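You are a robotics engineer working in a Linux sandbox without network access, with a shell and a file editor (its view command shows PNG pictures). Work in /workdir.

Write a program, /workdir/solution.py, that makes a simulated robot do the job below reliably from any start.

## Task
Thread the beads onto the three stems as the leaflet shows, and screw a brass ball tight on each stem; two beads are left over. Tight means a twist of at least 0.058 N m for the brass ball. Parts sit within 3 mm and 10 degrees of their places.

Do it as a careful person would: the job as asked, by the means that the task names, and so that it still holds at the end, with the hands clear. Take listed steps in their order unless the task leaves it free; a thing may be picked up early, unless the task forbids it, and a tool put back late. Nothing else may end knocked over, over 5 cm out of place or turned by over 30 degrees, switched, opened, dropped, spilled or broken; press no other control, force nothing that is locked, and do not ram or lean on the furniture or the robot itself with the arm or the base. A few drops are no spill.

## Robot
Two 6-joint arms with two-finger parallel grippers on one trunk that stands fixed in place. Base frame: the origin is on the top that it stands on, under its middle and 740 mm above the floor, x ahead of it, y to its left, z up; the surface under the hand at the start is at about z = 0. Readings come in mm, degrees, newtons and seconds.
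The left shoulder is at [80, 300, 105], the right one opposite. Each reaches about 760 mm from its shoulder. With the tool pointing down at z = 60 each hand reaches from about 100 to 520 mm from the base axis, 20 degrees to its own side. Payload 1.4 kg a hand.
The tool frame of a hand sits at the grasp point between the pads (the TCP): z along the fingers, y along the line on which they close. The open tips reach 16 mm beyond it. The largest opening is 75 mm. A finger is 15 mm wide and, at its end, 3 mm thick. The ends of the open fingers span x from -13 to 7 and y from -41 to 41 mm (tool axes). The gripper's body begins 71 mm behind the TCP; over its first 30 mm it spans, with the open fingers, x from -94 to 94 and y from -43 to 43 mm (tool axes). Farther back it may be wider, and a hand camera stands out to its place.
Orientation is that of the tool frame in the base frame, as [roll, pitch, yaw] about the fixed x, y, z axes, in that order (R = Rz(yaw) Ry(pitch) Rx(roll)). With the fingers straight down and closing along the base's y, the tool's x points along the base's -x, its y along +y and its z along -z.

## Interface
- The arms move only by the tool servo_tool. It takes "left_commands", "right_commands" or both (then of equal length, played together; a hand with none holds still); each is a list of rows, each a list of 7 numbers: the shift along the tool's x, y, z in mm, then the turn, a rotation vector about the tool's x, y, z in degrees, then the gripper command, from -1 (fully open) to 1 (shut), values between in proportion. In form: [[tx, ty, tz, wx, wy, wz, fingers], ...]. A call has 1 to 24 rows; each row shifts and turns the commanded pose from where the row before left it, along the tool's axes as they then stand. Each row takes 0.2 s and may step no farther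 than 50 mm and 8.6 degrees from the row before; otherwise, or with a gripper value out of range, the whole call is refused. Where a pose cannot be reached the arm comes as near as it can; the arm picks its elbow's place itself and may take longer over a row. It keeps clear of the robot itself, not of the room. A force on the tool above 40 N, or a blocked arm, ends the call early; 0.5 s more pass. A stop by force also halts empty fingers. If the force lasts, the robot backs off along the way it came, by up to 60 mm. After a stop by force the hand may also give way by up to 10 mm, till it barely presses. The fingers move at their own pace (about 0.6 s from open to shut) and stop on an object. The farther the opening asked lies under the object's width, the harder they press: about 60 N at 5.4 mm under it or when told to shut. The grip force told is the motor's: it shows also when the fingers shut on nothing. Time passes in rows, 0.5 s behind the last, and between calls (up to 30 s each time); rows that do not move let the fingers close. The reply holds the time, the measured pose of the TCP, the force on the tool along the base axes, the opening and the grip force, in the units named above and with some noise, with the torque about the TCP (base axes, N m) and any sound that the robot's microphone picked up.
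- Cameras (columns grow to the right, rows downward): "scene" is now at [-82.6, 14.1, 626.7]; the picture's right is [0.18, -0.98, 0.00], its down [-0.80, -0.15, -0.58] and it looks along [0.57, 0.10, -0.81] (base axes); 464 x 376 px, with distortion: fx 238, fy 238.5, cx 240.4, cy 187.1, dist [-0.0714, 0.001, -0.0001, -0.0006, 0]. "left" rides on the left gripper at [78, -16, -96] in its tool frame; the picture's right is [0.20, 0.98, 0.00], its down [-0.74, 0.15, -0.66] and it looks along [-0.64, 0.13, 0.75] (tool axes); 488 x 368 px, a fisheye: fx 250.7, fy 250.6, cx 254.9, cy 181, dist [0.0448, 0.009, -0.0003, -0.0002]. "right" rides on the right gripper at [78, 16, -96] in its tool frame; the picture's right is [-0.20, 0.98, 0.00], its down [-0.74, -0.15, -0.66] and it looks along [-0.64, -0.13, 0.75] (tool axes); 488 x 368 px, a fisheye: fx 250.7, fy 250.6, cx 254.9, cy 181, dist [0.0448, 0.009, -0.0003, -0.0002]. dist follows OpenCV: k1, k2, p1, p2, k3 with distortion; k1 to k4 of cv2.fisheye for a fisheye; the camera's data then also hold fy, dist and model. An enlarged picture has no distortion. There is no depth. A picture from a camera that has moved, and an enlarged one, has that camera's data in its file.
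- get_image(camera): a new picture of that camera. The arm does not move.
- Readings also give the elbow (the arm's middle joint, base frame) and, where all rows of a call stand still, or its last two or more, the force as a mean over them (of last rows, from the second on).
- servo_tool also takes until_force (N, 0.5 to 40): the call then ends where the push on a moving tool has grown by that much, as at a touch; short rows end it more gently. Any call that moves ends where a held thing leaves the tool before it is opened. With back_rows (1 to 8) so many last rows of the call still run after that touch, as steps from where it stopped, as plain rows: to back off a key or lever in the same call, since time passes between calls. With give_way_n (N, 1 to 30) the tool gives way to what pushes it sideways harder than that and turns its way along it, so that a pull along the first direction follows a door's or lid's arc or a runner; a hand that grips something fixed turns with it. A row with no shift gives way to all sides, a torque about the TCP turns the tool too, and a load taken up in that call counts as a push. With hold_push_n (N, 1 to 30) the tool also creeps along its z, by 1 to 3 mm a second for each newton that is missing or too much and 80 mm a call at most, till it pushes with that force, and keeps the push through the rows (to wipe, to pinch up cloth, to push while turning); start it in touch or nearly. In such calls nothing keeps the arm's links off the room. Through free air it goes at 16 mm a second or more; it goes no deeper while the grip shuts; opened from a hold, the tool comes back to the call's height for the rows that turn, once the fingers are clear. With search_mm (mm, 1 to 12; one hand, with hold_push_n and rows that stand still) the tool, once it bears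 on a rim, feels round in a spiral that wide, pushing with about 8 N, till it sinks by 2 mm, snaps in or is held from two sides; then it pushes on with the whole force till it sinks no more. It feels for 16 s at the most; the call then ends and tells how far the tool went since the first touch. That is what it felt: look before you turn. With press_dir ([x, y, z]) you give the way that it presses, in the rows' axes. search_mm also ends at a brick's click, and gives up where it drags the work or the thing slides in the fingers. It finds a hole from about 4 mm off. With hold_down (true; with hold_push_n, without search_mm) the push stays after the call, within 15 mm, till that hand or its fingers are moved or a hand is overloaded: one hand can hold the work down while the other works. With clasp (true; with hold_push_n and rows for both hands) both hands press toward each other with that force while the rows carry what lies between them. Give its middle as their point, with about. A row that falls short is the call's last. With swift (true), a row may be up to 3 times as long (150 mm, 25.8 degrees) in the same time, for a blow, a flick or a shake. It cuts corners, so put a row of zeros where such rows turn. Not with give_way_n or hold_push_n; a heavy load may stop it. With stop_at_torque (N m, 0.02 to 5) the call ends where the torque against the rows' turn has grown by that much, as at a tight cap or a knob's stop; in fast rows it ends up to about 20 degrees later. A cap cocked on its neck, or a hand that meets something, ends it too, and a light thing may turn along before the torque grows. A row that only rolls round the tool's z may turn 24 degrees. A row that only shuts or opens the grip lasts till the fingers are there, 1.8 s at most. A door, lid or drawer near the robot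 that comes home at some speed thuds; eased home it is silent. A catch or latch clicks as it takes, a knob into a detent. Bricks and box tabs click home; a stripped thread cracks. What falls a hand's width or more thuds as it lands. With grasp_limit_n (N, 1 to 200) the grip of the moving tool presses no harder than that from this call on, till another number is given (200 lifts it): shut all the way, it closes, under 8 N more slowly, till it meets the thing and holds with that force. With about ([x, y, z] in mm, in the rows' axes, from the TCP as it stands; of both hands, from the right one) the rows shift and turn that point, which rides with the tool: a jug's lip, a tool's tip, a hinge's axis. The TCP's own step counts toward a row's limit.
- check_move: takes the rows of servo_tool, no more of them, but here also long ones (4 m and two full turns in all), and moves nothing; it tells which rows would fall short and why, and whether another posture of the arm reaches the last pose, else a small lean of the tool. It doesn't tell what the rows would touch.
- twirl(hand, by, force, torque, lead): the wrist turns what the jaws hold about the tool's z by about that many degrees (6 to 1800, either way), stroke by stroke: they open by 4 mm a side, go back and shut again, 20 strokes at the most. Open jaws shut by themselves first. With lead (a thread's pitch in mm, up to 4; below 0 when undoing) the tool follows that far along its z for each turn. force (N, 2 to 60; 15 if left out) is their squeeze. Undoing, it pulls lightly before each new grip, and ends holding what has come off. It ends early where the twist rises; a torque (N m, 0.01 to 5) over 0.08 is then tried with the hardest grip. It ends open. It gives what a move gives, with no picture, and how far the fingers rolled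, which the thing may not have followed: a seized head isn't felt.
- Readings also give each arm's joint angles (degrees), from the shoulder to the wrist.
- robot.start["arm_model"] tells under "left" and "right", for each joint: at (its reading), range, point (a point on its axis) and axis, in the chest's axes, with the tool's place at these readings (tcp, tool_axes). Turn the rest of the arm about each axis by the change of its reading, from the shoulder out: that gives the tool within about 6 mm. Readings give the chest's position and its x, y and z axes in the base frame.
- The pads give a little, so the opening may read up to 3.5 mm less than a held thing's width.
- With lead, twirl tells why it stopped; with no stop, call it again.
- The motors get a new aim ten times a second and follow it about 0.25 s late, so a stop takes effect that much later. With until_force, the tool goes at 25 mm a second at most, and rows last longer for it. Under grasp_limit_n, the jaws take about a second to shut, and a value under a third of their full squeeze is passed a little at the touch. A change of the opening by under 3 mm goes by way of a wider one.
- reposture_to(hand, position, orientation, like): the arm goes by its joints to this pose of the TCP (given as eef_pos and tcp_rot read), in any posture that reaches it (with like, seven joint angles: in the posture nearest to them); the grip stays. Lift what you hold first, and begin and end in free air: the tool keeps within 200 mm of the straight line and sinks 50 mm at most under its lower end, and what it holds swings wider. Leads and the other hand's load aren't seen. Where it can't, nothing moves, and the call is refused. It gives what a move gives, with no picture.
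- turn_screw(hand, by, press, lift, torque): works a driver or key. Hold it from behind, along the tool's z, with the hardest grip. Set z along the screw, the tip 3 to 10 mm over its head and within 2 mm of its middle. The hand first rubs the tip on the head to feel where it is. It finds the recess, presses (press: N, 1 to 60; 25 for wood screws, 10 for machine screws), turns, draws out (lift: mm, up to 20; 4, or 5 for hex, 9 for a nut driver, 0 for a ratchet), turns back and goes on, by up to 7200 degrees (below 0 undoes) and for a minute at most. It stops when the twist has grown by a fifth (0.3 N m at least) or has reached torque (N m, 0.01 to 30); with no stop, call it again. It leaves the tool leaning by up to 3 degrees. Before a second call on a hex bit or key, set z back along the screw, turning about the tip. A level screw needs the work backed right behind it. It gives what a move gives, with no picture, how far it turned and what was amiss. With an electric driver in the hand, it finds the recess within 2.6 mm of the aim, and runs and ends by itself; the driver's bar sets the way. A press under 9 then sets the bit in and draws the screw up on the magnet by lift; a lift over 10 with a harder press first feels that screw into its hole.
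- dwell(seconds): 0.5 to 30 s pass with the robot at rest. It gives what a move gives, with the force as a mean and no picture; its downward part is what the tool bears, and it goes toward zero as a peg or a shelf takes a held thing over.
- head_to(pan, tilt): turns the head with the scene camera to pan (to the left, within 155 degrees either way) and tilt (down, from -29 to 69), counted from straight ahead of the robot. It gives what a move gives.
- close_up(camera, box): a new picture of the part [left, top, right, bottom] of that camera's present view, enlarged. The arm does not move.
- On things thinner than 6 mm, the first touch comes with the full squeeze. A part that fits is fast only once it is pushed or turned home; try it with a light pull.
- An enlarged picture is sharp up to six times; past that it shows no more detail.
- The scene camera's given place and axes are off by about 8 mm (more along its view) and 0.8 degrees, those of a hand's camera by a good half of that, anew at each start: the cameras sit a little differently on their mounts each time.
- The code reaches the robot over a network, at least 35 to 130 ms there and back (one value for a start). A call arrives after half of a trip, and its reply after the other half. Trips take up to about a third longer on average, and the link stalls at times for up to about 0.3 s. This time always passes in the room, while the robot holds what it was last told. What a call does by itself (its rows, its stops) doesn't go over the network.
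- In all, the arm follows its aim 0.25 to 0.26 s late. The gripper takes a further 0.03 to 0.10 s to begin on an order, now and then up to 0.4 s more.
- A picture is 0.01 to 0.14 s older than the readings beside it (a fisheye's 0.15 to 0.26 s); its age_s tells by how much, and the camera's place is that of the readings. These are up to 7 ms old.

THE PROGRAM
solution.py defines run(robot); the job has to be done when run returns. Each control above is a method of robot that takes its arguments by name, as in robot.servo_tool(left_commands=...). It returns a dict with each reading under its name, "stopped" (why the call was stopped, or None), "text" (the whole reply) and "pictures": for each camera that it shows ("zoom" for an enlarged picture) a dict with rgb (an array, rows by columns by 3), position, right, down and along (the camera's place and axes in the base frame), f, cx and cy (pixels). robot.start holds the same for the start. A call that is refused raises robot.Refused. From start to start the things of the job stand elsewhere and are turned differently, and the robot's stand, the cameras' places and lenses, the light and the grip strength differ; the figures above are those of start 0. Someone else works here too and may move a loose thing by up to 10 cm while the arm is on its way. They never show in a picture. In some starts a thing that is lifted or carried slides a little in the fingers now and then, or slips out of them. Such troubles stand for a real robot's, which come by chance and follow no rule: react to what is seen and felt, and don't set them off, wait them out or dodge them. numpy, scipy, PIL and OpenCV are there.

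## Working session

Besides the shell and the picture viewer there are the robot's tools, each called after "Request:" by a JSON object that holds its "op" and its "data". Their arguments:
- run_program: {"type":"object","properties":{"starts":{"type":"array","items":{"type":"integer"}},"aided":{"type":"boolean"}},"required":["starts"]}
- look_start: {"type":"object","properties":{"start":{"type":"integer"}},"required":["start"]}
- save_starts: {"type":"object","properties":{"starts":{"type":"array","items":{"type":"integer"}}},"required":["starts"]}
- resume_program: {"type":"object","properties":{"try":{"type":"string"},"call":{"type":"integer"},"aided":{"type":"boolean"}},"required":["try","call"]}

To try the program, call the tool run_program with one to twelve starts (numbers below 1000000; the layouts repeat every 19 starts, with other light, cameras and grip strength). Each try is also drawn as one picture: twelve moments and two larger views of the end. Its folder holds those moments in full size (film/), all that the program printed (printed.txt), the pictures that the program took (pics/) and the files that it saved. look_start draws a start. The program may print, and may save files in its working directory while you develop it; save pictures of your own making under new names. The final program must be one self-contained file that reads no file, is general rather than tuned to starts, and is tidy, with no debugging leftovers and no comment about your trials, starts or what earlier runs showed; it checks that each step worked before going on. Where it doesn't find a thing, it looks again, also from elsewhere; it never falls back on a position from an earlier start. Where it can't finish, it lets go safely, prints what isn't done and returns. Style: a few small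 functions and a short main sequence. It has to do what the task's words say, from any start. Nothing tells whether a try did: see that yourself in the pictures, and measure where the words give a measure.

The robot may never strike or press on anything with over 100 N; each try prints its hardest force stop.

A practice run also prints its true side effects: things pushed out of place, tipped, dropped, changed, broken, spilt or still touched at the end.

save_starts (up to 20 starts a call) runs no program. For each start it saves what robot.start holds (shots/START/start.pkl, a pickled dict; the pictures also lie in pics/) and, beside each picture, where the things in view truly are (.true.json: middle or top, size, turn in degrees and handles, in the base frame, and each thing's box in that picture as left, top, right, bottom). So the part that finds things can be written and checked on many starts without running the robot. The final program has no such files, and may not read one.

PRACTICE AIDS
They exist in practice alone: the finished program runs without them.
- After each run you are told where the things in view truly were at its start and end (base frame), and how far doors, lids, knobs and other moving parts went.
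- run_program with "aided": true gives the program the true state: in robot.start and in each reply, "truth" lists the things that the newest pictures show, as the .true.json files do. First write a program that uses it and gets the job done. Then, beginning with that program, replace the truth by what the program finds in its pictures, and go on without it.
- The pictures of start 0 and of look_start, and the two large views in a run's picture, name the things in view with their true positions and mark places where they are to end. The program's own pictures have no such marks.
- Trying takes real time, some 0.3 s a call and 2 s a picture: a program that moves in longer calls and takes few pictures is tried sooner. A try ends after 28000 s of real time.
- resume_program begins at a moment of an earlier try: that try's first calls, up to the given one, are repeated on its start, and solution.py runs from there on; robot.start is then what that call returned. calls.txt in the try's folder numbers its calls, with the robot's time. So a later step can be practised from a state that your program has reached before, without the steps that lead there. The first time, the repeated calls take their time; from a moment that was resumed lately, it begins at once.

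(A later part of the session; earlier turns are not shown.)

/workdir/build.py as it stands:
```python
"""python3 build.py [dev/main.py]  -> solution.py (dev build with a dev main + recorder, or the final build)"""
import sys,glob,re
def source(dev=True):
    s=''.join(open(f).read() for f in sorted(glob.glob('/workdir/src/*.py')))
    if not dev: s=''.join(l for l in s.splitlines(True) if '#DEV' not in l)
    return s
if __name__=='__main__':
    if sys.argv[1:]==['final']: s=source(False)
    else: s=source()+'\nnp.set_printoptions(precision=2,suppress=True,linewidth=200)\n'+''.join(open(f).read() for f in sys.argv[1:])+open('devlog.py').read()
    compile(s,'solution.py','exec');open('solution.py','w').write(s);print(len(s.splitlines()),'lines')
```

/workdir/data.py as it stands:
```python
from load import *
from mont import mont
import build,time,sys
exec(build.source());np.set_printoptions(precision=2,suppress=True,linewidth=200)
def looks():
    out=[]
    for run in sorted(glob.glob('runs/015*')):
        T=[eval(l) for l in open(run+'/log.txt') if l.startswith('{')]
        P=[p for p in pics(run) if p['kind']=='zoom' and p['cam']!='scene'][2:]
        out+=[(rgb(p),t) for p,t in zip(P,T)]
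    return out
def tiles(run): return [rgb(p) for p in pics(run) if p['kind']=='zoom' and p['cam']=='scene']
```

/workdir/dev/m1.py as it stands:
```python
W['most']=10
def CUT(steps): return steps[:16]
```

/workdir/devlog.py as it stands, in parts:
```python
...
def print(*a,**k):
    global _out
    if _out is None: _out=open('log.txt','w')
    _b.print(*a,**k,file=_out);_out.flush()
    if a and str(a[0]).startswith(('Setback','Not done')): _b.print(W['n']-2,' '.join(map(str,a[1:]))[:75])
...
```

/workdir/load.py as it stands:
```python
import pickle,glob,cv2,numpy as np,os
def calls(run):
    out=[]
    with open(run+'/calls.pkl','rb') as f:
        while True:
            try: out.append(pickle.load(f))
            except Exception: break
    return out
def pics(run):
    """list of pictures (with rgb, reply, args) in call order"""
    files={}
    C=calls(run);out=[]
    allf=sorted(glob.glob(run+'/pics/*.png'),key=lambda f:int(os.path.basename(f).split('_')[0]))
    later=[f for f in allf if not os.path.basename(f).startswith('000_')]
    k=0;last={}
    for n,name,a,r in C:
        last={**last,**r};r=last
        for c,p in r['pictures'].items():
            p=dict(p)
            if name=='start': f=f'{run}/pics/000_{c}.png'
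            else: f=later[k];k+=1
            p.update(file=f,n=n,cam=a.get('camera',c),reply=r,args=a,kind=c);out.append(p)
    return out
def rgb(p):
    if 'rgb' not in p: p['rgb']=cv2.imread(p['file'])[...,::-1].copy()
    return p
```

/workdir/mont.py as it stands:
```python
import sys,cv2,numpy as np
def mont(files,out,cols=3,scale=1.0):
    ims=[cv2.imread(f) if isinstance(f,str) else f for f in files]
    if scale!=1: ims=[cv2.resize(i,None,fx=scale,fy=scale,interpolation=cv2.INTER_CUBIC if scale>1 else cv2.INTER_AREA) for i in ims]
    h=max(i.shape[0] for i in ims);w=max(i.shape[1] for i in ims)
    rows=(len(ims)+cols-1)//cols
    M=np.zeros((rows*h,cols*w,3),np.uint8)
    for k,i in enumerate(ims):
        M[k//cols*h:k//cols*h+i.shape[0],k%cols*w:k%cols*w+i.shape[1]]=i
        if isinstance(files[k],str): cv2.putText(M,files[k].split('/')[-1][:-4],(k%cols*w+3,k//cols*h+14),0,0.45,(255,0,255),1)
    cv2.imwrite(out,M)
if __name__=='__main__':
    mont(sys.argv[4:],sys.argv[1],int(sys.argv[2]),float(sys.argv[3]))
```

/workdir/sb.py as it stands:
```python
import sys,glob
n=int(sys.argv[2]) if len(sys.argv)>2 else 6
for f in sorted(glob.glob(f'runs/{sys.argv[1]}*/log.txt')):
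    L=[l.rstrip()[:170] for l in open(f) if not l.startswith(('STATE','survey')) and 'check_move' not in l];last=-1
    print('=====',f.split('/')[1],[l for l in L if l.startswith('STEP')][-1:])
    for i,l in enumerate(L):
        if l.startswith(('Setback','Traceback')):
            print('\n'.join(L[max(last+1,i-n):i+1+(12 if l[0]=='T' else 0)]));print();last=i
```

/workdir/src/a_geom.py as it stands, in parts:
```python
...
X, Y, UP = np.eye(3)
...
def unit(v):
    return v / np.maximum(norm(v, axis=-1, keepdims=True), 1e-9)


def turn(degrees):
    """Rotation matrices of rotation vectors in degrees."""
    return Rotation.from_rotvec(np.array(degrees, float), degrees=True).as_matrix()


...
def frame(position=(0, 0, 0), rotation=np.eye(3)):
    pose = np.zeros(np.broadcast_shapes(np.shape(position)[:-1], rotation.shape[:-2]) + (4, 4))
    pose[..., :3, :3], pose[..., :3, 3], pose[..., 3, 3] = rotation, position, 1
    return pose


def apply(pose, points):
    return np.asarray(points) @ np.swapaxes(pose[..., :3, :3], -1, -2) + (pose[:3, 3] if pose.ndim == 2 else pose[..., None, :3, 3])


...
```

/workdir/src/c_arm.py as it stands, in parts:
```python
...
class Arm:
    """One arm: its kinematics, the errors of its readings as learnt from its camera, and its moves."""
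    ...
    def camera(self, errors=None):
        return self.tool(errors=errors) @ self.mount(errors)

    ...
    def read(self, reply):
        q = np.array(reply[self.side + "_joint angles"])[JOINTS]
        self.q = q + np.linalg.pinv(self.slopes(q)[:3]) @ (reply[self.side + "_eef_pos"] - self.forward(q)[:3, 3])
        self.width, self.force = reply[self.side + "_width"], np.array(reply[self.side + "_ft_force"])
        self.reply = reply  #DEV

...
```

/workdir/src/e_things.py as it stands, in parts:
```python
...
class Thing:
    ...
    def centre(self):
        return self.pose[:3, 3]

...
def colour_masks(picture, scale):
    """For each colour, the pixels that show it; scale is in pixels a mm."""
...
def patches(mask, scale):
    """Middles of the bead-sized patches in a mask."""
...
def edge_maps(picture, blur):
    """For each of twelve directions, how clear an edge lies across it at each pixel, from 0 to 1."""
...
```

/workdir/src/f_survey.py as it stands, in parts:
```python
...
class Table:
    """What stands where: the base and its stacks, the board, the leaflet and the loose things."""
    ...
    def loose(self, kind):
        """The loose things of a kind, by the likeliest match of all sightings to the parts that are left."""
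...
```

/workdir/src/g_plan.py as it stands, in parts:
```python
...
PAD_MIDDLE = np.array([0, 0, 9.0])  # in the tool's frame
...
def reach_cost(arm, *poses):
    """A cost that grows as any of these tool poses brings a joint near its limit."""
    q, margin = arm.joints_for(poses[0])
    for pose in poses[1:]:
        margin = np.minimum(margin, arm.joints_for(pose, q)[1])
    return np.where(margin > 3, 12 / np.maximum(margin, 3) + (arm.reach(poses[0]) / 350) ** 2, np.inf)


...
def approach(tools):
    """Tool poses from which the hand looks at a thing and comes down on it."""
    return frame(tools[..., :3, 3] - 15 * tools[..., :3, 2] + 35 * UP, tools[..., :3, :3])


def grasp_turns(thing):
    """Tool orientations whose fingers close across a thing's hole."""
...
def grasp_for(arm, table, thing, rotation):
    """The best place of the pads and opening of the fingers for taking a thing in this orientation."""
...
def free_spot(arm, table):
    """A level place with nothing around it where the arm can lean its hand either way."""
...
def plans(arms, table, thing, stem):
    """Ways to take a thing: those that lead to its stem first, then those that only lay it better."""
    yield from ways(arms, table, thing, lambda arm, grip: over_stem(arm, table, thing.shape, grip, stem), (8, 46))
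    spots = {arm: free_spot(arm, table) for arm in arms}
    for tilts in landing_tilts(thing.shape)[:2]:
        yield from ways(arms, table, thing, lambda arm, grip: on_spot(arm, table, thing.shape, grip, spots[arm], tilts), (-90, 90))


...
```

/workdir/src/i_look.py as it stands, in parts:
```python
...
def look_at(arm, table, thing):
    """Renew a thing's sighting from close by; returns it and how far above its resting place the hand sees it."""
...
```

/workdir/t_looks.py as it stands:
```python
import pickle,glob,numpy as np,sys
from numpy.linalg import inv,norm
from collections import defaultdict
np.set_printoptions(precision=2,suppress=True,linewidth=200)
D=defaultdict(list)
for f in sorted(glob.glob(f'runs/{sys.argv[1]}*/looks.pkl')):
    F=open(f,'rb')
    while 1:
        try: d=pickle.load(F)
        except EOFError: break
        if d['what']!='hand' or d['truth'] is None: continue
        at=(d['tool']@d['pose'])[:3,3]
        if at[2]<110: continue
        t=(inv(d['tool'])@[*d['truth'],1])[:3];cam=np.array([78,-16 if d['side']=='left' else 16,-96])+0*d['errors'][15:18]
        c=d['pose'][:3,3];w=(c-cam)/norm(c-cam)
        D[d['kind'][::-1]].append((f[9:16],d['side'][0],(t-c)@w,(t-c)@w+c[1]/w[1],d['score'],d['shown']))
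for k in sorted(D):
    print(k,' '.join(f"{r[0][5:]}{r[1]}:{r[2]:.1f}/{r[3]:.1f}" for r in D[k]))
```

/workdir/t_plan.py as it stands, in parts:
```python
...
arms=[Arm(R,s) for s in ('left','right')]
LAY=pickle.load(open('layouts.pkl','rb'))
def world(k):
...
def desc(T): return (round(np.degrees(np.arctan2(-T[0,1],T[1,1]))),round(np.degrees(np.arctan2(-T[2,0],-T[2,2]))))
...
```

```bash
cd /workdir && cat > t_p3.py <<'E'
import sys;sys.argv=['x'];exec(open('t_plan.py').read().split("if __name__")[0])
tb=world(11);th=tb.loose(('yellow','barrel'))[0];print(th.pose, [t for t in LAY[11] if 'yellow barrel' in t['name']])
c=th.centre.copy()
for yaw in range(0,180,15):
    th.pose=frame(c,turn(yaw*UP)@turn(90*Y));t0=time.time()
    w=next(plans(arms,tb,th,0),None)
    turns=grasp_turns(th);tools=frame(th.centre-turns@PAD_MIDDLE,turns)
    rc=reach_cost(arms[1],tools,approach(tools))
    print(yaw,w and (w.arm.side,round(w.cost,1),desc(w.tool)),len(turns),np.isfinite(rc).sum(),sum(bool(grasp_for(arms[1],tb,th,r)) for r in turns),round(time.time()-t0,1))
print(free_spot(arms[1],tb))
E
python3 t_p3.py
```

```text
[[  -0.05   -0.     -1.    405.  ]
 [   0.     -1.      0.   -400.  ]
 [  -1.      0.      0.05    8.  ]
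 [   0.      0.      0.      1.  ]] [{'name': 'yellow barrel bead', 'centre': [405.0, -400.0, 8.0], 'size': [16.0, 16.0, 25.0], 'yaw': -176.0, 'tilt': 87, 'foot_top_z': [-2.0, 18.0]}]
0 None 34 11 0 1.8
15 None 34 11 0 1.8
30 None 34 12 0 1.8
45 ('right', np.float64(16.0), (-135, -15)) 34 23 7 3.1
60 ('right', np.float64(13.2), (-120, -30)) 34 30 22 2.8
75 ('right', np.float64(8.9), (-105, -40)) 34 34 25 2.7
90 ('right', np.float64(13.1), (-90, 30)) 34 29 27 2.6
105 ('right', np.float64(9.0), (-75, -5)) 34 22 24 3.2
120 ('right', np.float64(11.9), (-60, -5)) 34 11 22 2.3
135 ('right', np.float64(15.9), (-45, -5)) 34 11 7 2.2
150 None 34 11 0 1.6
165 None 34 11 0 1.5
[145. -75.   0.]
```

```bash
cd /workdir && python3 build.py dev/state.py dev/m1.py
```

```text
1545 lines
```

Request:
{"op": "run_program", "data": {"starts": [0,11], "aided": true}}

```text
start 0: the program ran to its end; ended at 888 s after 601 calls; force stops 0; side effects: none; picture: runs/024_start0/film.png
truly, at the start (base frame, mm): orange disc bead middle [255.0, 145.0, 18.0], turned -90.0 degrees; teal round bead middle [179.0, -167.0, 9.0], turned 103.0 degrees; yellow barrel bead middle [449.0, -285.0, 25.0], turned 148.0 degrees; white round bead middle [398.0, -245.0, 21.0], turned -123.0 degrees; red double-cone bead middle [294.0, 108.0, 22.0], turned -169.0 degrees; blue barrel bead middle [308.0, -180.0, 25.0], turned -90.0 degrees; white cube bead middle [312.0, 286.0, 8.0], turned 131.0 degrees; red round bead middle [231.0, 204.0, 21.0], turned -177.0 degrees; teal barrel bead middle [225.0, -233.0, 25.0], turned 24.0 degrees; yellow double-cone bead middle [394.0, 156.0, 22.0], turned 9.0 degrees; teal disc bead middle [343.0, -275.0, 18.0], turned -115.0 degrees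; blue cube bead middle [335.0, 176.0, 20.0], turned -101.0 degrees; yellow round bead middle [278.0, -237.0, 21.0], turned 23.0 degrees; white disc bead middle [361.0, -180.0, 18.0], turned -90.0 degrees; orange round bead middle [363.0, 241.0, 21.0], turned -86.0 degrees; brass ball middle [188.0, -47.0, 13.0], turned 0.0 degrees
truly, at the end (base frame, mm): orange disc bead middle [316.0, 11.0, 42.0], turned -127.0 degrees; white round bead middle [316.0, 11.0, 98.0], turned -126.0 degrees; red double-cone bead middle [316.0, 11.0, 117.0], turned 168.0 degrees; white cube bead middle [314.0, -45.0, 69.0], turned -176.0 degrees; red round bead middle [314.0, -45.0, 86.0], turned 152.0 degrees; teal barrel bead middle [314.0, -45.0, 107.0], turned 66.0 degrees; yellow double-cone bead middle [315.0, -45.0, 129.0], turned -24.0 degrees; blue cube bead middle [315.0, -101.0, 55.0], turned -94.0 degrees; white disc bead middle [315.0, -100.0, 86.0], turned -91.0 degrees; orange round bead middle [315.0, -101.0, 100.0], turned -142.0 degrees; brass ball middle [315.0, -101.0, 126.0], turned -50.0 degrees; brass ball middle [141.0, -87.0, 9.0], turned -34.0 degrees; brass ball middle [212.0, 72.0, 13.0], turned -115.0 degrees; red barrel bead middle [255.0, -290.0, 25.0], turned -90.0 degrees
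11 the arm fell short of its aim
15 a pose is out of reach
real s 663 14:11:09

start 11: the program ran to its end; ended at 996 s after 682 calls; force stops 1, the hardest at 40 N; side effects: none; picture: runs/024_start11/film.png
truly, at the start (base frame, mm): orange disc bead middle [212.0, 96.0, 11.0], turned -68.0 degrees; teal round bead middle [230.0, -221.0, 21.0], turned -180.0 degrees; yellow barrel bead middle [405.0, -400.0, 8.0], turned -176.0 degrees; white round bead middle [439.0, -316.0, 21.0], turned -38.0 degrees; red double-cone bead middle [308.0, 40.0, 22.0], turned -90.0 degrees; blue barrel bead middle [308.0, -230.0, 25.0], turned -90.0 degrees; white cube bead middle [308.0, 150.0, 20.0], turned -90.0 degrees; red round bead middle [275.0, 192.0, 21.0], turned -49.0 degrees; teal barrel bead middle [255.0, -285.0, 25.0], turned -90.0 degrees; yellow double-cone bead middle [432.0, 87.0, 22.0], turned -92.0 degrees; teal disc bead middle [282.0, -398.0, 6.0], turned -75.0 degrees; blue cube bead middle [334.0, 103.0, 20.0], turned -94.0 degrees; yellow round bead middle [340.0, -291.0, 21.0], turned 156.0 degrees; white disc bead middle [420.0, -257.0, 18.0], turned 2.0 degrees; orange round bead middle [404.0, 141.0, 21.0], turned 60.0 degrees; brass ball middle [208.0, -97.0, 13.0], turned -152.0 degrees
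truly, at the end (base frame, mm): teal round bead middle [315.0, -39.0, 56.0], turned -139.0 degrees; yellow barrel bead middle [316.0, -39.0, 77.0], turned -67.0 degrees; white round bead middle [315.0, -40.0, 98.0], turned -38.0 degrees; red double-cone bead middle [316.0, -39.0, 117.0], turned -79.0 degrees; white cube bead middle [315.0, -95.0, 69.0], turned -180.0 degrees; red round bead middle [315.0, -95.0, 86.0], turned -101.0 degrees; teal barrel bead middle [315.0, -94.0, 107.0], turned -7.0 degrees; yellow double-cone bead middle [315.0, -95.0, 129.0], turned -104.0 degrees; blue cube bead middle [315.0, -151.0, 55.0], turned -76.0 degrees; white disc bead middle [315.0, -151.0, 86.0], turned 25.0 degrees; orange round bead middle [315.0, -150.0, 100.0], turned 27.0 degrees; brass ball middle [315.0, -151.0, 126.0], turned -143.0 degrees; brass ball middle [249.0, -153.0, 25.0], turned -174.0 degrees; brass ball middle [160.0, -305.0, 13.0], turned -120.0 degrees; red barrel bead middle [255.0, -340.0, 25.0], turned -90.0 degrees
11 the arm fell short of its aim
12 the yellow round is no longer where it was
14 stopped in row 6 (right hand): the force on the tool passed its limit at 40
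real s 803 14:13:29
```

```bash
cd /workdir && python3 sb.py 024 9; python3 t_looks.py 024 | tail -20
```

```text
===== 024_start0 ['STEP 16_0 stand_clear () t 880.9 call 598 14:11:07']
   nudge [-0.19  0.08  0.1 ]
   lowered 0.291471414528516 0.1095030288627985
   lowered 0.291471414528516 0.1095030288627985
   TRUE hand ('teal', 'disc') depth -0.2 across [ 0.01 -0.79 -0.02] tilt 4 4
   fit 93 in hand 99 [ 3.18  0.13 14.42] moved [-0.45  0.03  0.53] 0.2
   threaded [ -0.07   0.52 -12.03] 3.8
   fit 94 on stem 104 [-0.89  0.59  0.08]
STEP 11_0 put_on_stem (('blue', 'cube'), 2) t 551.4 call 376 14:06:47
  plan [339.71 179.92  19.9 ] 0 right 6.7 [78. 30.] [ 1.5  0.  11.6] 29.8
Setback: the arm fell short of its aim

   fit 124 on stem 75 [-0.56 -0.19 -0.39]
STEP 15_0 put_on_stem (('brass', 'ball'), 2) t 744.4 call 506 14:09:17
  plan [494.36  36.15  15.9 ] 0 left 6.2 [ 0. 35.] [0. 0. 9.] 31.8
   fit 125 look 5 [ 6.8  -2.42 -5.09] 28 [('yellow round', 48), ('yellow double-cone', 33), ('brass ball', 31), ('yellow barrel', 22)]
  plan [486.1   32.31  21.15] 81 left 22.7 [-149.  -10.] [-1.5 -0.   9. ] 31.8
   fit 126 look 1 [-2.93  1.47  6.54] 1 [('brass ball', 44), ('yellow barrel', 37), ('yellow double-cone', 29), ('yellow round', 24)]
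  plan [483.17  33.79  27.9 ] 0 left 5.9 [-51.  30.] [-1.5  0.   9. ] 31.8
   fit 127 look 4 [ 1.06 -0.46 -6.86] 88 [('brass ball', 41), ('yellow round', 38), ('yellow barrel', 36), ('yellow double-cone', 26)]
  plan [484.23  33.33  20.89] 88 right 27.6 [-78. -25.] [-1.5  0.   9. ] 31.8
Setback: a pose is out of reach

===== 024_start11 ['STEP 16_0 stand_clear () t 989.5 call 679 14:13:27']
   nudge [-0.25 -0.07  0.  ]
   lowered 0.8170968677695356 0.27016781601222994
   lowered 0.8170968677695356 0.27016781601222994
   TRUE hand ('teal', 'disc') depth -0.0 across [ 0.57 -0.32  0.84] tilt 5 5
   fit 106 in hand 94 [ 3.13 -0.01 12.55] moved [-0.62 -0.1   0.86] 0.7
   threaded [  0.03   0.05 -11.78] 5.1
   fit 107 on stem 102 [-0.92 -0.51 -0.01]
STEP 11_0 put_on_stem (('blue', 'cube'), 2) t 678.2 call 449 14:08:56
  plan [345.26 106.78  19.9 ] 0 right 5.9 [-4. 25.] [ 1.5  0.  11.6] 29.8
Setback: the arm fell short of its aim

   lowered 0.7493316635903682 0.1662159796706224
   lowered 0.7493316635903682 0.1662159796706224
   TRUE hand ('blue', 'cube') depth 0.2 across [0.1  0.03 0.15] tilt 4 4
   fit 115 in hand 56 [ 6.68 -0.01  8.09] moved [-0.09 -0.02  0.23] 0.6
   threaded [  0.15  -0.55 -13.43] 4.3
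   fit 116 on stem 71 [-0.06 -0.17  0.  ]
STEP 12_0 put_on_stem (('yellow', 'round'), 2) t 747.9 call 498 14:10:04
  plan [ 346.68 -287.01   20.7 ] 0 right 3.3 [ 0. 25.] [ 1.5 -0.  10.3] 34.6
   fit 117 look 0 [ 5.82 -1.93  3.13] 78 [('yellow double-cone', 8), ('yellow round', 3), ('yellow barrel', -1), ('brass ball', -5)]
Setback: the yellow round is no longer where it was

   fit 134 in hand 76 [ 5.2   0.07 14.72] moved [-0.1  -0.06  0.23] 0.3
   threaded [ -1.17   0.11 -13.07] 4.0
   fit 135 on stem 79 [-1.31  0.83  0.37]
STEP 14_0 put_on_stem (('orange', 'round'), 2) t 864.7 call 588 14:11:37
  plan [414.72 143.53  20.7 ] 0 right 5.8 [50. 25.] [ 1.5 -0.  10.3] 34.6
   fit 136 look 1 [1.88 4.15 0.42] 1 [('orange round', 75), ('orange disc', 28), ('brass ball', 13)]
   TRUE look ('orange', 'round') depth -2.5 across [ 0.19 -2.53 -1.79] tilt 0 1
  plan [416.61 147.68  20.7 ] 0 right 5.0 [50. 25.] [ 1.5  0.  10.3] 34.6
   stopped: stopped in row 6 (right hand): the force on the tool passed its limit at 40 N (the readings are from after the stop); the commanded pose is now the measured o
Setback: stopped in row 6 (right hand): the force on the tool passed its limit at 40 N (the readings are from after the stop); the commanded pose is now the measured one

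('ball', 'brass') 0/r:1.0/-1.5 0/r:0.3/-1.6 11r:0.7/0.5 11r:-0.3/-0.8
('barrel', 'blue') 0/r:-0.2/-2.2 0/r:0.4/-1.9 11r:0.6/-1.6 11r:0.7/-1.6
('barrel', 'teal') 0/r:0.1/-2.6 0/r:0.0/-2.5 11r:0.9/-1.2 11r:0.1/-1.4
('barrel', 'yellow') 0/r:-0.1/-1.8 0/r:0.6/-1.0 11r:-2.0/-4.1 11r:0.5/-0.3 11r:-0.5/-1.4 11r:-1.5/-3.8 11r:0.4/0.2
('cube', 'blue') 0/l:-1.5/0.4 0/l:-0.1/1.5 11r:0.2/0.2 11r:0.2/0.3
('cube', 'white') 0/l:-0.5/1.8 0/l:1.0/1.1 11r:0.5/-0.4 11r:0.7/-0.4
('disc', 'orange') 0/l:-0.3/1.1 0/l:-0.6/0.7 11l:-1.7/1.0 11l:-0.5/1.8
('disc', 'teal') 0/r:-0.2/-1.0 11r:0.5/-0.3 11r:-0.0/0.0
('disc', 'white') 0/r:1.4/-0.3 0/r:1.1/-0.4 11r:1.1/-0.0
('double-cone', 'red') 0/l:0.9/1.6 0/l:-0.4/1.0 11r:0.6/-0.5 11r:0.0/-0.5 11r:0.3/-0.1
('double-cone', 'yellow') 0/l:0.4/1.5 0/l:0.4/1.2 11r:0.6/0.6 11r:0.5/0.1
('round', 'orange') 0/l:0.4/0.8 0/l:1.5/1.5 11r:0.3/-0.1
('round', 'red') 0/l:-1.6/0.8 0/l:-0.8/1.1 0/l:-0.9/0.2 11l:-0.0/2.3 11l:-0.9/1.7
('round', 'teal') 0/r:0.4/-1.1 0/r:-0.4/-1.2 11r:0.1/-0.2 11r:-0.5/-0.5
('round', 'white') 0/r:0.0/-1.0 0/r:0.4/-0.2 11r:0.4/-0.2 11r:1.3/0.1
('round', 'yellow') 0/r:-1.7/-1.9 0/r:0.4/-1.5 11r:0.6/0.3 11r:0.2/-0.2
```

View /workdir/runs/024_start11/film.png

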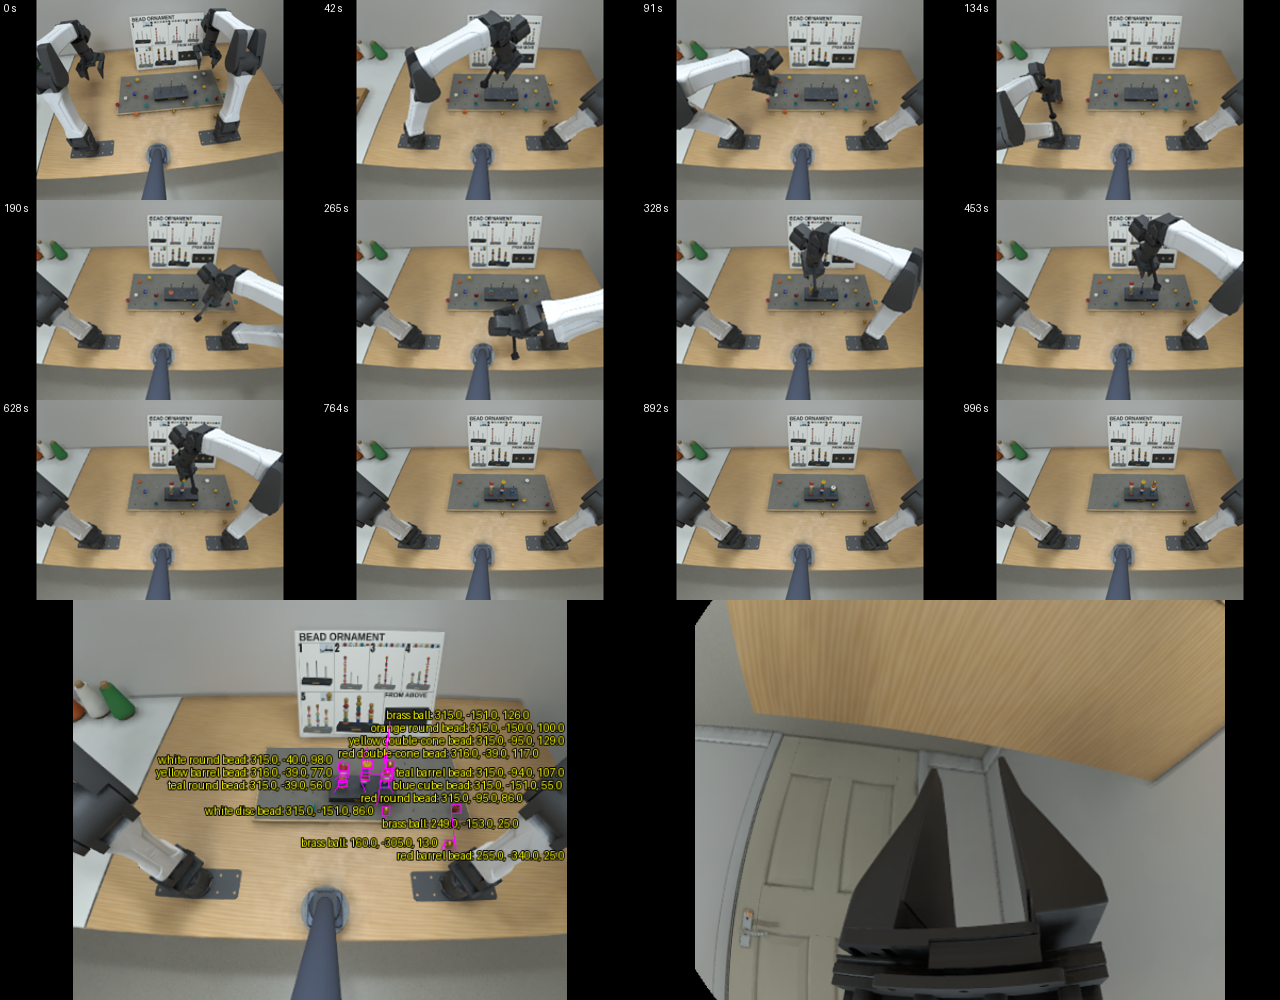

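```bash
cd /workdir && cat > cl.py <<'E'
"""python3 cl.py run from to : compact call list"""
import sys,load,numpy as np
np.set_printoptions(precision=1,suppress=True,linewidth=220)
C=load.calls(sys.argv[1]);a,b=int(sys.argv[2]),int(sys.argv[3])
for n,name,k,r in C[a:b+1]:
    if name in('close_up','get_image'): print(n,name,k.get('camera'));continue
    if name=='check_move': print(n,name,r['text'][:150]);continue
    side='left' if 'left_commands' in k or k.get('hand')=='left' else 'right'
    rows=k.get(side+'_commands',[])
    print(n,name[:5],side[0],len(rows),'t',r['time'],np.array(r[side+'_eef_pos']),np.delete(r[side+'_joint angles'],2),'F',np.array(r[side+'_ft_force']),'w',r[side+'_width'],(r['stopped'] or '')[:60], ' | '.join(l[:200] for l in r['text'].splitlines() if 'short' in l or 'reach' in l))
E
python3 cl.py runs/024_start0 376 386; python3 cl.py runs/024_start11 449 458;  python3 cl.py runs/024_start11 588 602; python3 mont.py v/a.png 3 0.8 runs/024_start0/fits/12[567]*
```

```text
376 close_up right
377 check_move every row is in reach
378 servo r 1 t 553.3 [ 316.5 -104.7  157. ] [ 40.3   4.5  92.3  66.7 102.5  26.6] F [-5.2 -5.  -4.1] w 30.8  
379 repos r 0 t 554.6 [ 316.3 -104.5  157.1] [ 40.3   4.4  92.3  66.6 102.5  26.6] F [-0.1 -0.2  0.9] w 30.4  
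380 servo r 1 t 555.5 [322.3 -99.5 190.7] [ 40.3   5.4  83.8  71.9 102.5  26.6] F [-4.7 -3.3 -4.8] w 30.4  
381 servo r 11 t 558.3 [329.8 149.4 155.2] [ 57.6  52.5  22.4  77.7  80.6 -18.8] F [-0.5 -0.4  2.8] w 30.4  
382 servo r 9 t 560.7 [334.8 153.5  61.9] [ 57.3  48.   52.1  55.4  80.2 -19.9] F [ 0.7  1.7 -2.9] w 30.4  
383 repos r 0 t 561.5 [334.1 153.4  61.3] [ 57.4  48.   52.1  55.4  80.3 -19.9] F [-0.4 -0.3 -0.7] w 30.4  
384 servo r 9 t 563.8 [334.1 154.2  91.8] [ 57.5  49.6  42.3  63.5  80.3 -19.9] F [ -8.3 -11.9  -5.2] w 30.4  
385 repos r 0 t 564.6 [333.9 154.2  92.2] [ 57.5  49.5  42.6  63.4  80.3 -19.9] F [-1.5 -0.7 -0.1] w 30.4  
386 servo r 2 t 565.9 [338.  161.9 129.9] [ 57.5  55.5  22.8  74.3  80.3 -19.6] F [1.3 1.  2.1] w 30.4  
449 close_up right
450 check_move every row is in reach
451 servo r 1 t 680.4 [ 314.4 -148.6  156.4] [32.  -2.4 99.5 64.5 97.6 20.7] F [-3.9 -3.9 -3.8] w 31.1  
452 repos r 0 t 681.7 [ 314.4 -148.8  156.5] [32.  -2.5 99.5 64.6 97.6 20.7] F [ 0.1 -1.6 -0.7] w 29.4  
453 servo r 1 t 682.6 [ 320.7 -145.2  193.7] [32.  -1.7 90.6 70.3 97.6 20.6] F [-3.7 -3.5 -1.8] w 29.4  
454 servo r 9 t 684.8 [365.9 121.1 214.5] [ 56.1  48.   18.   82.7 108.5  54.5] F [-2.  -3.8 -1.9] w 29.4  right hand out of reach, approached as far as the arm can: row 8 (row 8: the arm can't take that pose from this posture; short by 13.0 mm and 1.0 degrees)
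455 repos r 0 t 685.6 [365.3 119.1 208.6] [ 56.1  48.   19.2  82.9 108.8  54.9] F [2.  3.1 1.3] w 29.4  
456 repos r 0 t 686.4 [365.5 119.4 208.4] [ 56.1  48.   19.3  82.8 108.8  55. ] F [-0.9 -1.7 -2.1] w 29.4  
457 servo r 24 t 691.8 [ 260.6 -526.2  227.2] [-48.7   0.6  80.3  77.7  90.9   4.9] F [ 3.7 -4.4  5.5] w 29.4  
458 servo r 9 t 694.2 [ 193.1 -540.7  220.2] [-61.9  -5.   87.2  77.2  88.   -1.9] F [ 3.3 -4.4  5.7] w 29.4  
588 close_up right
589 check_move every row is in reach
590 servo r 1 t 867.3 [ 314.  -149.8  158.8] [ 32.2  -4.2 100.9  63.2  98.1  20.6] F [-3.6 -3.1 -4.8] w 35.1  
591 repos r 0 t 868.1 [ 314.  -149.9  158.9] [ 32.2  -4.2 101.   63.2  98.1  20.6] F [-0.2 -1.   0.6] w 35.1  
592 servo r 1 t 869.0 [ 321.  -145.5  196.1] [32.2 -3.2 91.8 68.8 98.1 20.5] F [-3.3 -2.2 -3.3] w 35.1  
593 servo r 8 t 871.2 [373.1 102.8 161.6] [51.9 47.  30.7 75.2 89.7  2.5] F [-7.7 -8.3 -6.8] w 35.1  
594 servo r 9 t 873.6 [400.2 136.2  75.4] [51.8 59.8 27.  67.7 89.8  2.2] F [-7.  -8.1 -2.4] w 35.1  
595 close_up right
596 check_move every row is in reach
597 servo r 7 t 877.5 [403.6 140.6  84. ] [51.8 62.8 19.5 71.  89.6  1.5] F [-1.1  1.   2.2] w 35.1  
598 servo r 10 t 879.2 [400.2 137.3  35. ] [51.9 59.1 37.5 59.5 89.6  1.6] F [-1.1 -0.4  0.4] w 35.1 stopped in row 6 (right hand): the force on the tool passed  
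599 repos r 0 t 880.0 [399.8 137.6  35. ] [51.9 59.1 37.5 59.5 89.6  1.6] F [-1.6 -1.9 -1.4] w 35.1  
600 servo r 9 t 882.4 [400.7 138.   66.5] [51.9 65.5 17.6 72.7 89.6  1.6] F [-3.6 -4.   0.9] w 35.1  
601 repos r 0 t 883.2 [400.9 138.6  69.4] [51.9 65.6 16.8 73.  89.6  1.6] F [-1.3 -2.7 -0.4] w 35.1  
602 servo r 1 t 884.0 [395.7 133.   72.8] [52.  62.5 21.9 72.  89.6  1.6] F [ 4.6  4.8 -1.1] w 35.1  
```

View /workdir/v/a.png

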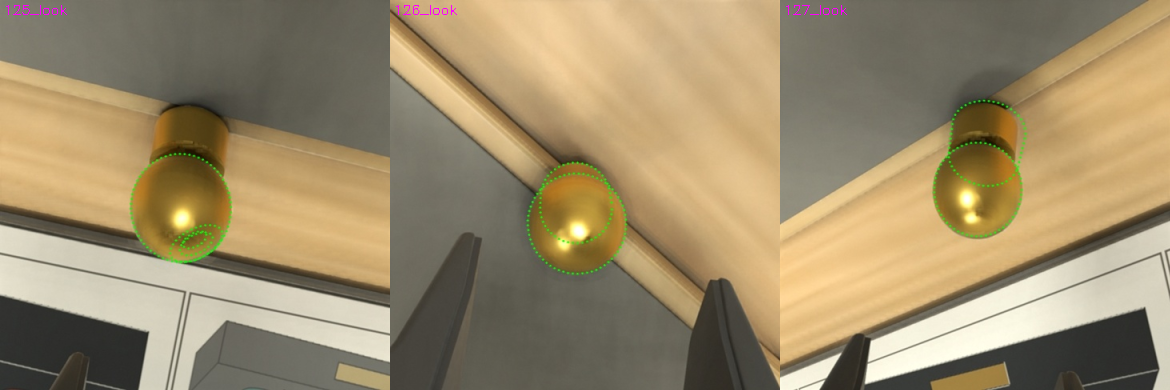

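```bash
cd /workdir && cat t_looks.py; cat > rp.py <<'E'
"""replay helpers: L=looks_of(run); arm,table=world_of(run,L[i])"""
exec(open('data.py').read())
def looks_of(run):
    out=[]
    with open(run+'/looks.pkl','rb') as f:
        while True:
            try: out.append(pickle.load(f))
            except Exception: return out
_P={}
def world_of(run,l):
    if run not in _P: _P[run]=(calls(run)[0][3],{p['n']:p for p in pics(run) if p['kind']=='zoom'})
    start,P=_P[run];pic=rgb(P[l['n']])
    class R:
        def close_up(**k): return {'pictures':{'zoom':pic}}
    for c,p in start['pictures'].items(): p['rgb']=np.zeros((376,464,3) if c=='scene' else (368,488,3),np.uint8)
    R.start=start;a=Arm(R,l['side']);a.q,a.errors,a.width=l['q'],l['errors'],l['width']
    t=Table();t.base,t.board=l['base'],l['board'];return a,t,pic
E
cat > t_a.py <<'E'
exec(open('rp.py').read())
run='runs/024_start0';L=[l for l in looks_of(run) if l['shown'] in(125,126,127)]
for l in L:
    a,t,pic=world_of(run,l);th=Thing(*l['prior']);print(a.limits.T,a.q,th.centre,t.board[:3,3])
    look_at(a,t,th)
    cam=a.camera();scale=pic['f']/apply(inv(cam),th.centre)[2]
    M=colour_masks(pic,scale);im=pic['rgb'][...,::-1].copy();im[M['yellow']]=(0,255,255);im[M['orange']]=(0,100,255)
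    for c,m in M.items():
        for p in patches(m,scale): cv2.circle(im,p.astype(int),3,(255,0,0),-1)
    E=edge_maps(pic,max(.7,.2*scale)).max(0)
    cv2.imwrite(f"v/b{l['shown']}.png",np.vstack([im,cv2.cvtColor(np.uint8(E*255),cv2.COLOR_GRAY2BGR)]))
E
python3 t_a.py; python3 mont.py v/a.png 3 0.8 v/b12[567].png
```

```text
import pickle,glob,numpy as np,sys
from numpy.linalg import inv,norm
from collections import defaultdict
np.set_printoptions(precision=2,suppress=True,linewidth=200)
D=defaultdict(list)
for f in sorted(glob.glob(f'runs/{sys.argv[1]}*/looks.pkl')):
    F=open(f,'rb')
    while 1:
        try: d=pickle.load(F)
        except EOFError: break
        if d['what']!='hand' or d['truth'] is None: continue
        at=(d['tool']@d['pose'])[:3,3]
        if at[2]<110: continue
        t=(inv(d['tool'])@[*d['truth'],1])[:3];cam=np.array([78,-16 if d['side']=='left' else 16,-96])+0*d['errors'][15:18]
        c=d['pose'][:3,3];w=(c-cam)/norm(c-cam)
        D[d['kind'][::-1]].append((f[9:16],d['side'][0],(t-c)@w,(t-c)@w+c[1]/w[1],d['score'],d['shown']))
for k in sorted(D):
    print(k,' '.join(f"{r[0][5:]}{r[1]}:{r[2]:.1f}/{r[3]:.1f}" for r in D[k]))
[[-148.  -88.    2.  -88.    2. -118.]
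 [ 173.  118.  175.   88.  178.  118.]] [ 36.07  31.52  78.88  39.87 109.41  32.3 ] [494.36  36.15  15.9 ] [319.52 -41.02   0.  ]
   fit 1 look 5 [ 6.8  -2.42 -5.09] 28 [('yellow round', 48), ('yellow double-cone', 33), ('brass ball', 31), ('yellow barrel', 22)]
[[-148.  -88.    2.  -88.    2. -118.]
 [ 173.  118.  175.   88.  178.  118.]] [  40.15   47.8    48.46   80.06   98.79 -108.51] [486.1   32.31  21.15] [319.52 -41.02   0.  ]
   fit 2 look 1 [-2.93  1.47  6.54] 1 [('brass ball', 44), ('yellow barrel', 37), ('yellow double-cone', 29), ('yellow round', 24)]
[[-148.  -88.    2.  -88.    2. -118.]
 [ 173.  118.  175.   88.  178.  118.]] [ 29.75  30.91  75.98  44.37  79.12 -17.81] [483.17  33.79  27.9 ] [319.52 -41.02   0.  ]
   fit 3 look 4 [ 1.06 -0.46 -6.86] 88 [('brass ball', 41), ('yellow round', 38), ('yellow barrel', 36), ('yellow double-cone', 26)]
```

View /workdir/v/a.png

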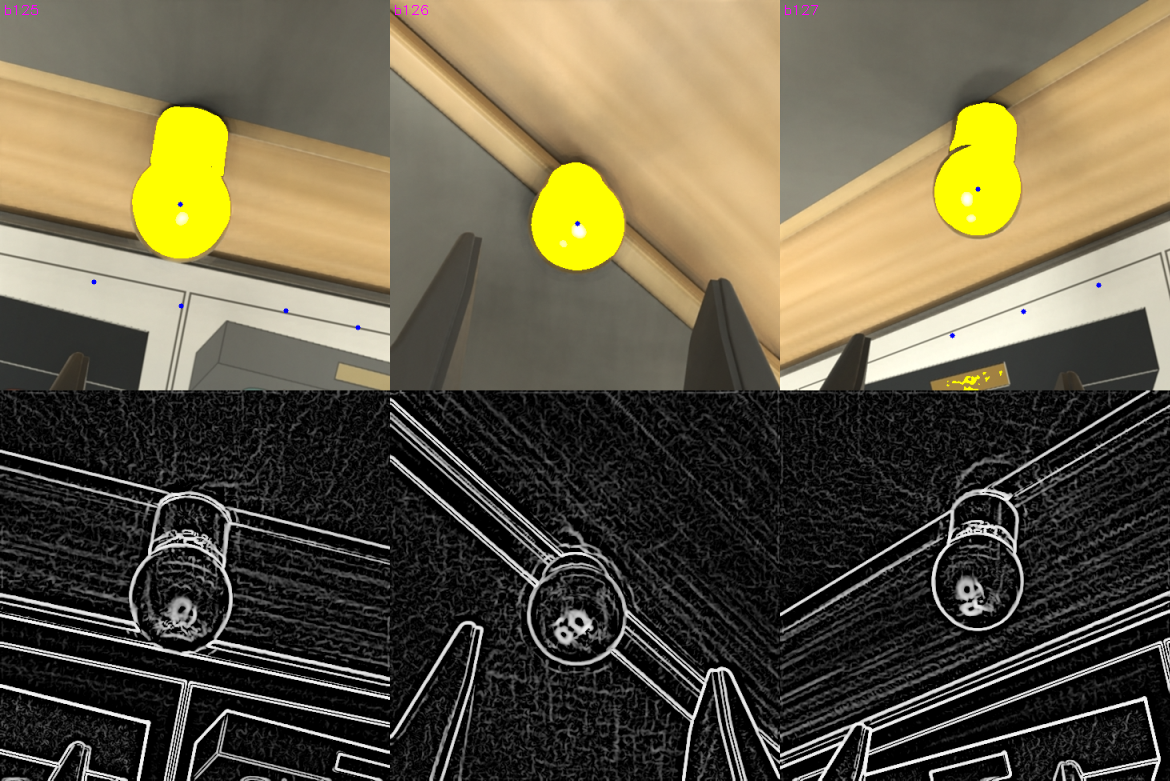

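```bash
cd /workdir && grep -n -A40 "STEP 15_1" runs/024_start0/log.txt | cut -c1-420 | grep -v nudge; cat > t_a.py <<'E'
exec(open('rp.py').read())
run='runs/024_start0';L=[l for l in looks_of(run) if l['shown'] in(125,126,127)]
A=0;b=0
for l in L:
    a,t,pic=world_of(run,l);cam=a.camera();w=unit(l['pose'][:3,3]-cam[:3,3]);M=np.eye(3)-np.outer(w,w);A=A+M;b=b+M@cam[:3,3];print(cam[:3,3],w)
print(np.linalg.solve(A,b))
E
python3 t_a.py
```

```text
436:STEP 15_1 put_on_stem (('brass', 'ball'), 2) t 788.4 call 530 14:09:46
437-   fit 128 scene base [0.91 0.38 0.31 0.31] [ 5.43 -1.06 -0.15 -0.17  0.02 -0.4 ]
438-survey [319.43 -41.06   0.  ] [-0.   0.  -0.4] 5 [(('teal', 'round'), array([261.,  95.,  21.]), 66, 0), (('red', 'barrel'), array([ 258., -285.,   24.]), 66, 0), (('brass', 'ball'), array([495.,  36.,  16.]), 65, 0), (('yellow', 'barrel'), array([217.,  76.,  12.]), 50, 0), (('yellow', 'barrel'), array([192., -43.,  12.]), 67, 0)]
439-   fit 130 on stem 3 [-0.59  0.93 -1.01]
440-   fit 131 on stem 5 [ 2.31 -1.31 -0.08]
441-  plan [494.77  36.13  15.9 ] 0 right 5.4 [-0. 30.] [-1.5  0.   9. ] 31.8
442-   fit 132 look 5 [20.31 -1.61 -5.16] 42 [('yellow double-cone', 50), ('yellow barrel', 26), ('yellow round', 23), ('brass ball', 22)]
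443-  plan [502.57  34.48  15.9 ] 0 right 4.5 [20. 30.] [-1.5  0.   9. ] 31.8
448-   shut ball 16.4 13.1
449-   fit 133 in hand 24 [ 1.53  0.21 11.22] moved [2.81 0.68 2.11] 25.1
450-  set down [145. -75.   0.] 0 [70.  5.]
455-  plan [192.62 -42.67  15.9 ] 0 right 2.6 [70. 25.] [-1.5  0.   9. ] 31.8
456-   fit 134 look 1 [-1.1   0.84  0.16] 2 [('brass ball', 66), ('yellow double-cone', 32), ('yellow round', 31), ('yellow barrel', 30)]
457-   TRUE look ('brass', 'ball') depth -0.6 across [ 1.18 -0.5   0.07] tilt 0 2
458-  plan [191.52 -41.82  15.9 ] 0 right 2.5 [70. 25.] [-1.5  0.   9. ] 31.8
462-   shut ball 16.6 14.9
463-   TRUE hand ('brass', 'ball') depth -0.1 across [ 0.31 -0.47 -0.5 ] tilt 1 2
464-   fit 135 in hand 54 [-0.98  0.16  9.18] moved [-0.18  1.   -0.16] 2.2
465-  hover [20. 23.]
466-   fit 136 base [0.99  nan  nan  nan] [ 0.44 -0.04 -0.09]
467-   fit 137 base [0.99  nan  nan  nan] [ 0.58 -1.41  0.06]
468-   TRUE hand ('brass', 'ball') depth 1.0 across [-0.   -0.09 -0.04] tilt 3 1
469-   fit 138 in hand 53 [-0.38  0.3   8.36] moved [ 0.6   0.13 -0.82] 1.0
470-   tilt 0.7 gap 7.7
476-   lowered 1.3499850164477891 0.26545758095665206
[364.16  22.79 107.73] [ 0.81  0.07 -0.58]
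[525.36  72.71 190.05] [-0.25 -0.23 -0.94]
[394.07 124.41 129.73] [ 0.54 -0.54 -0.65]
[482.8   33.15  23.07]
```

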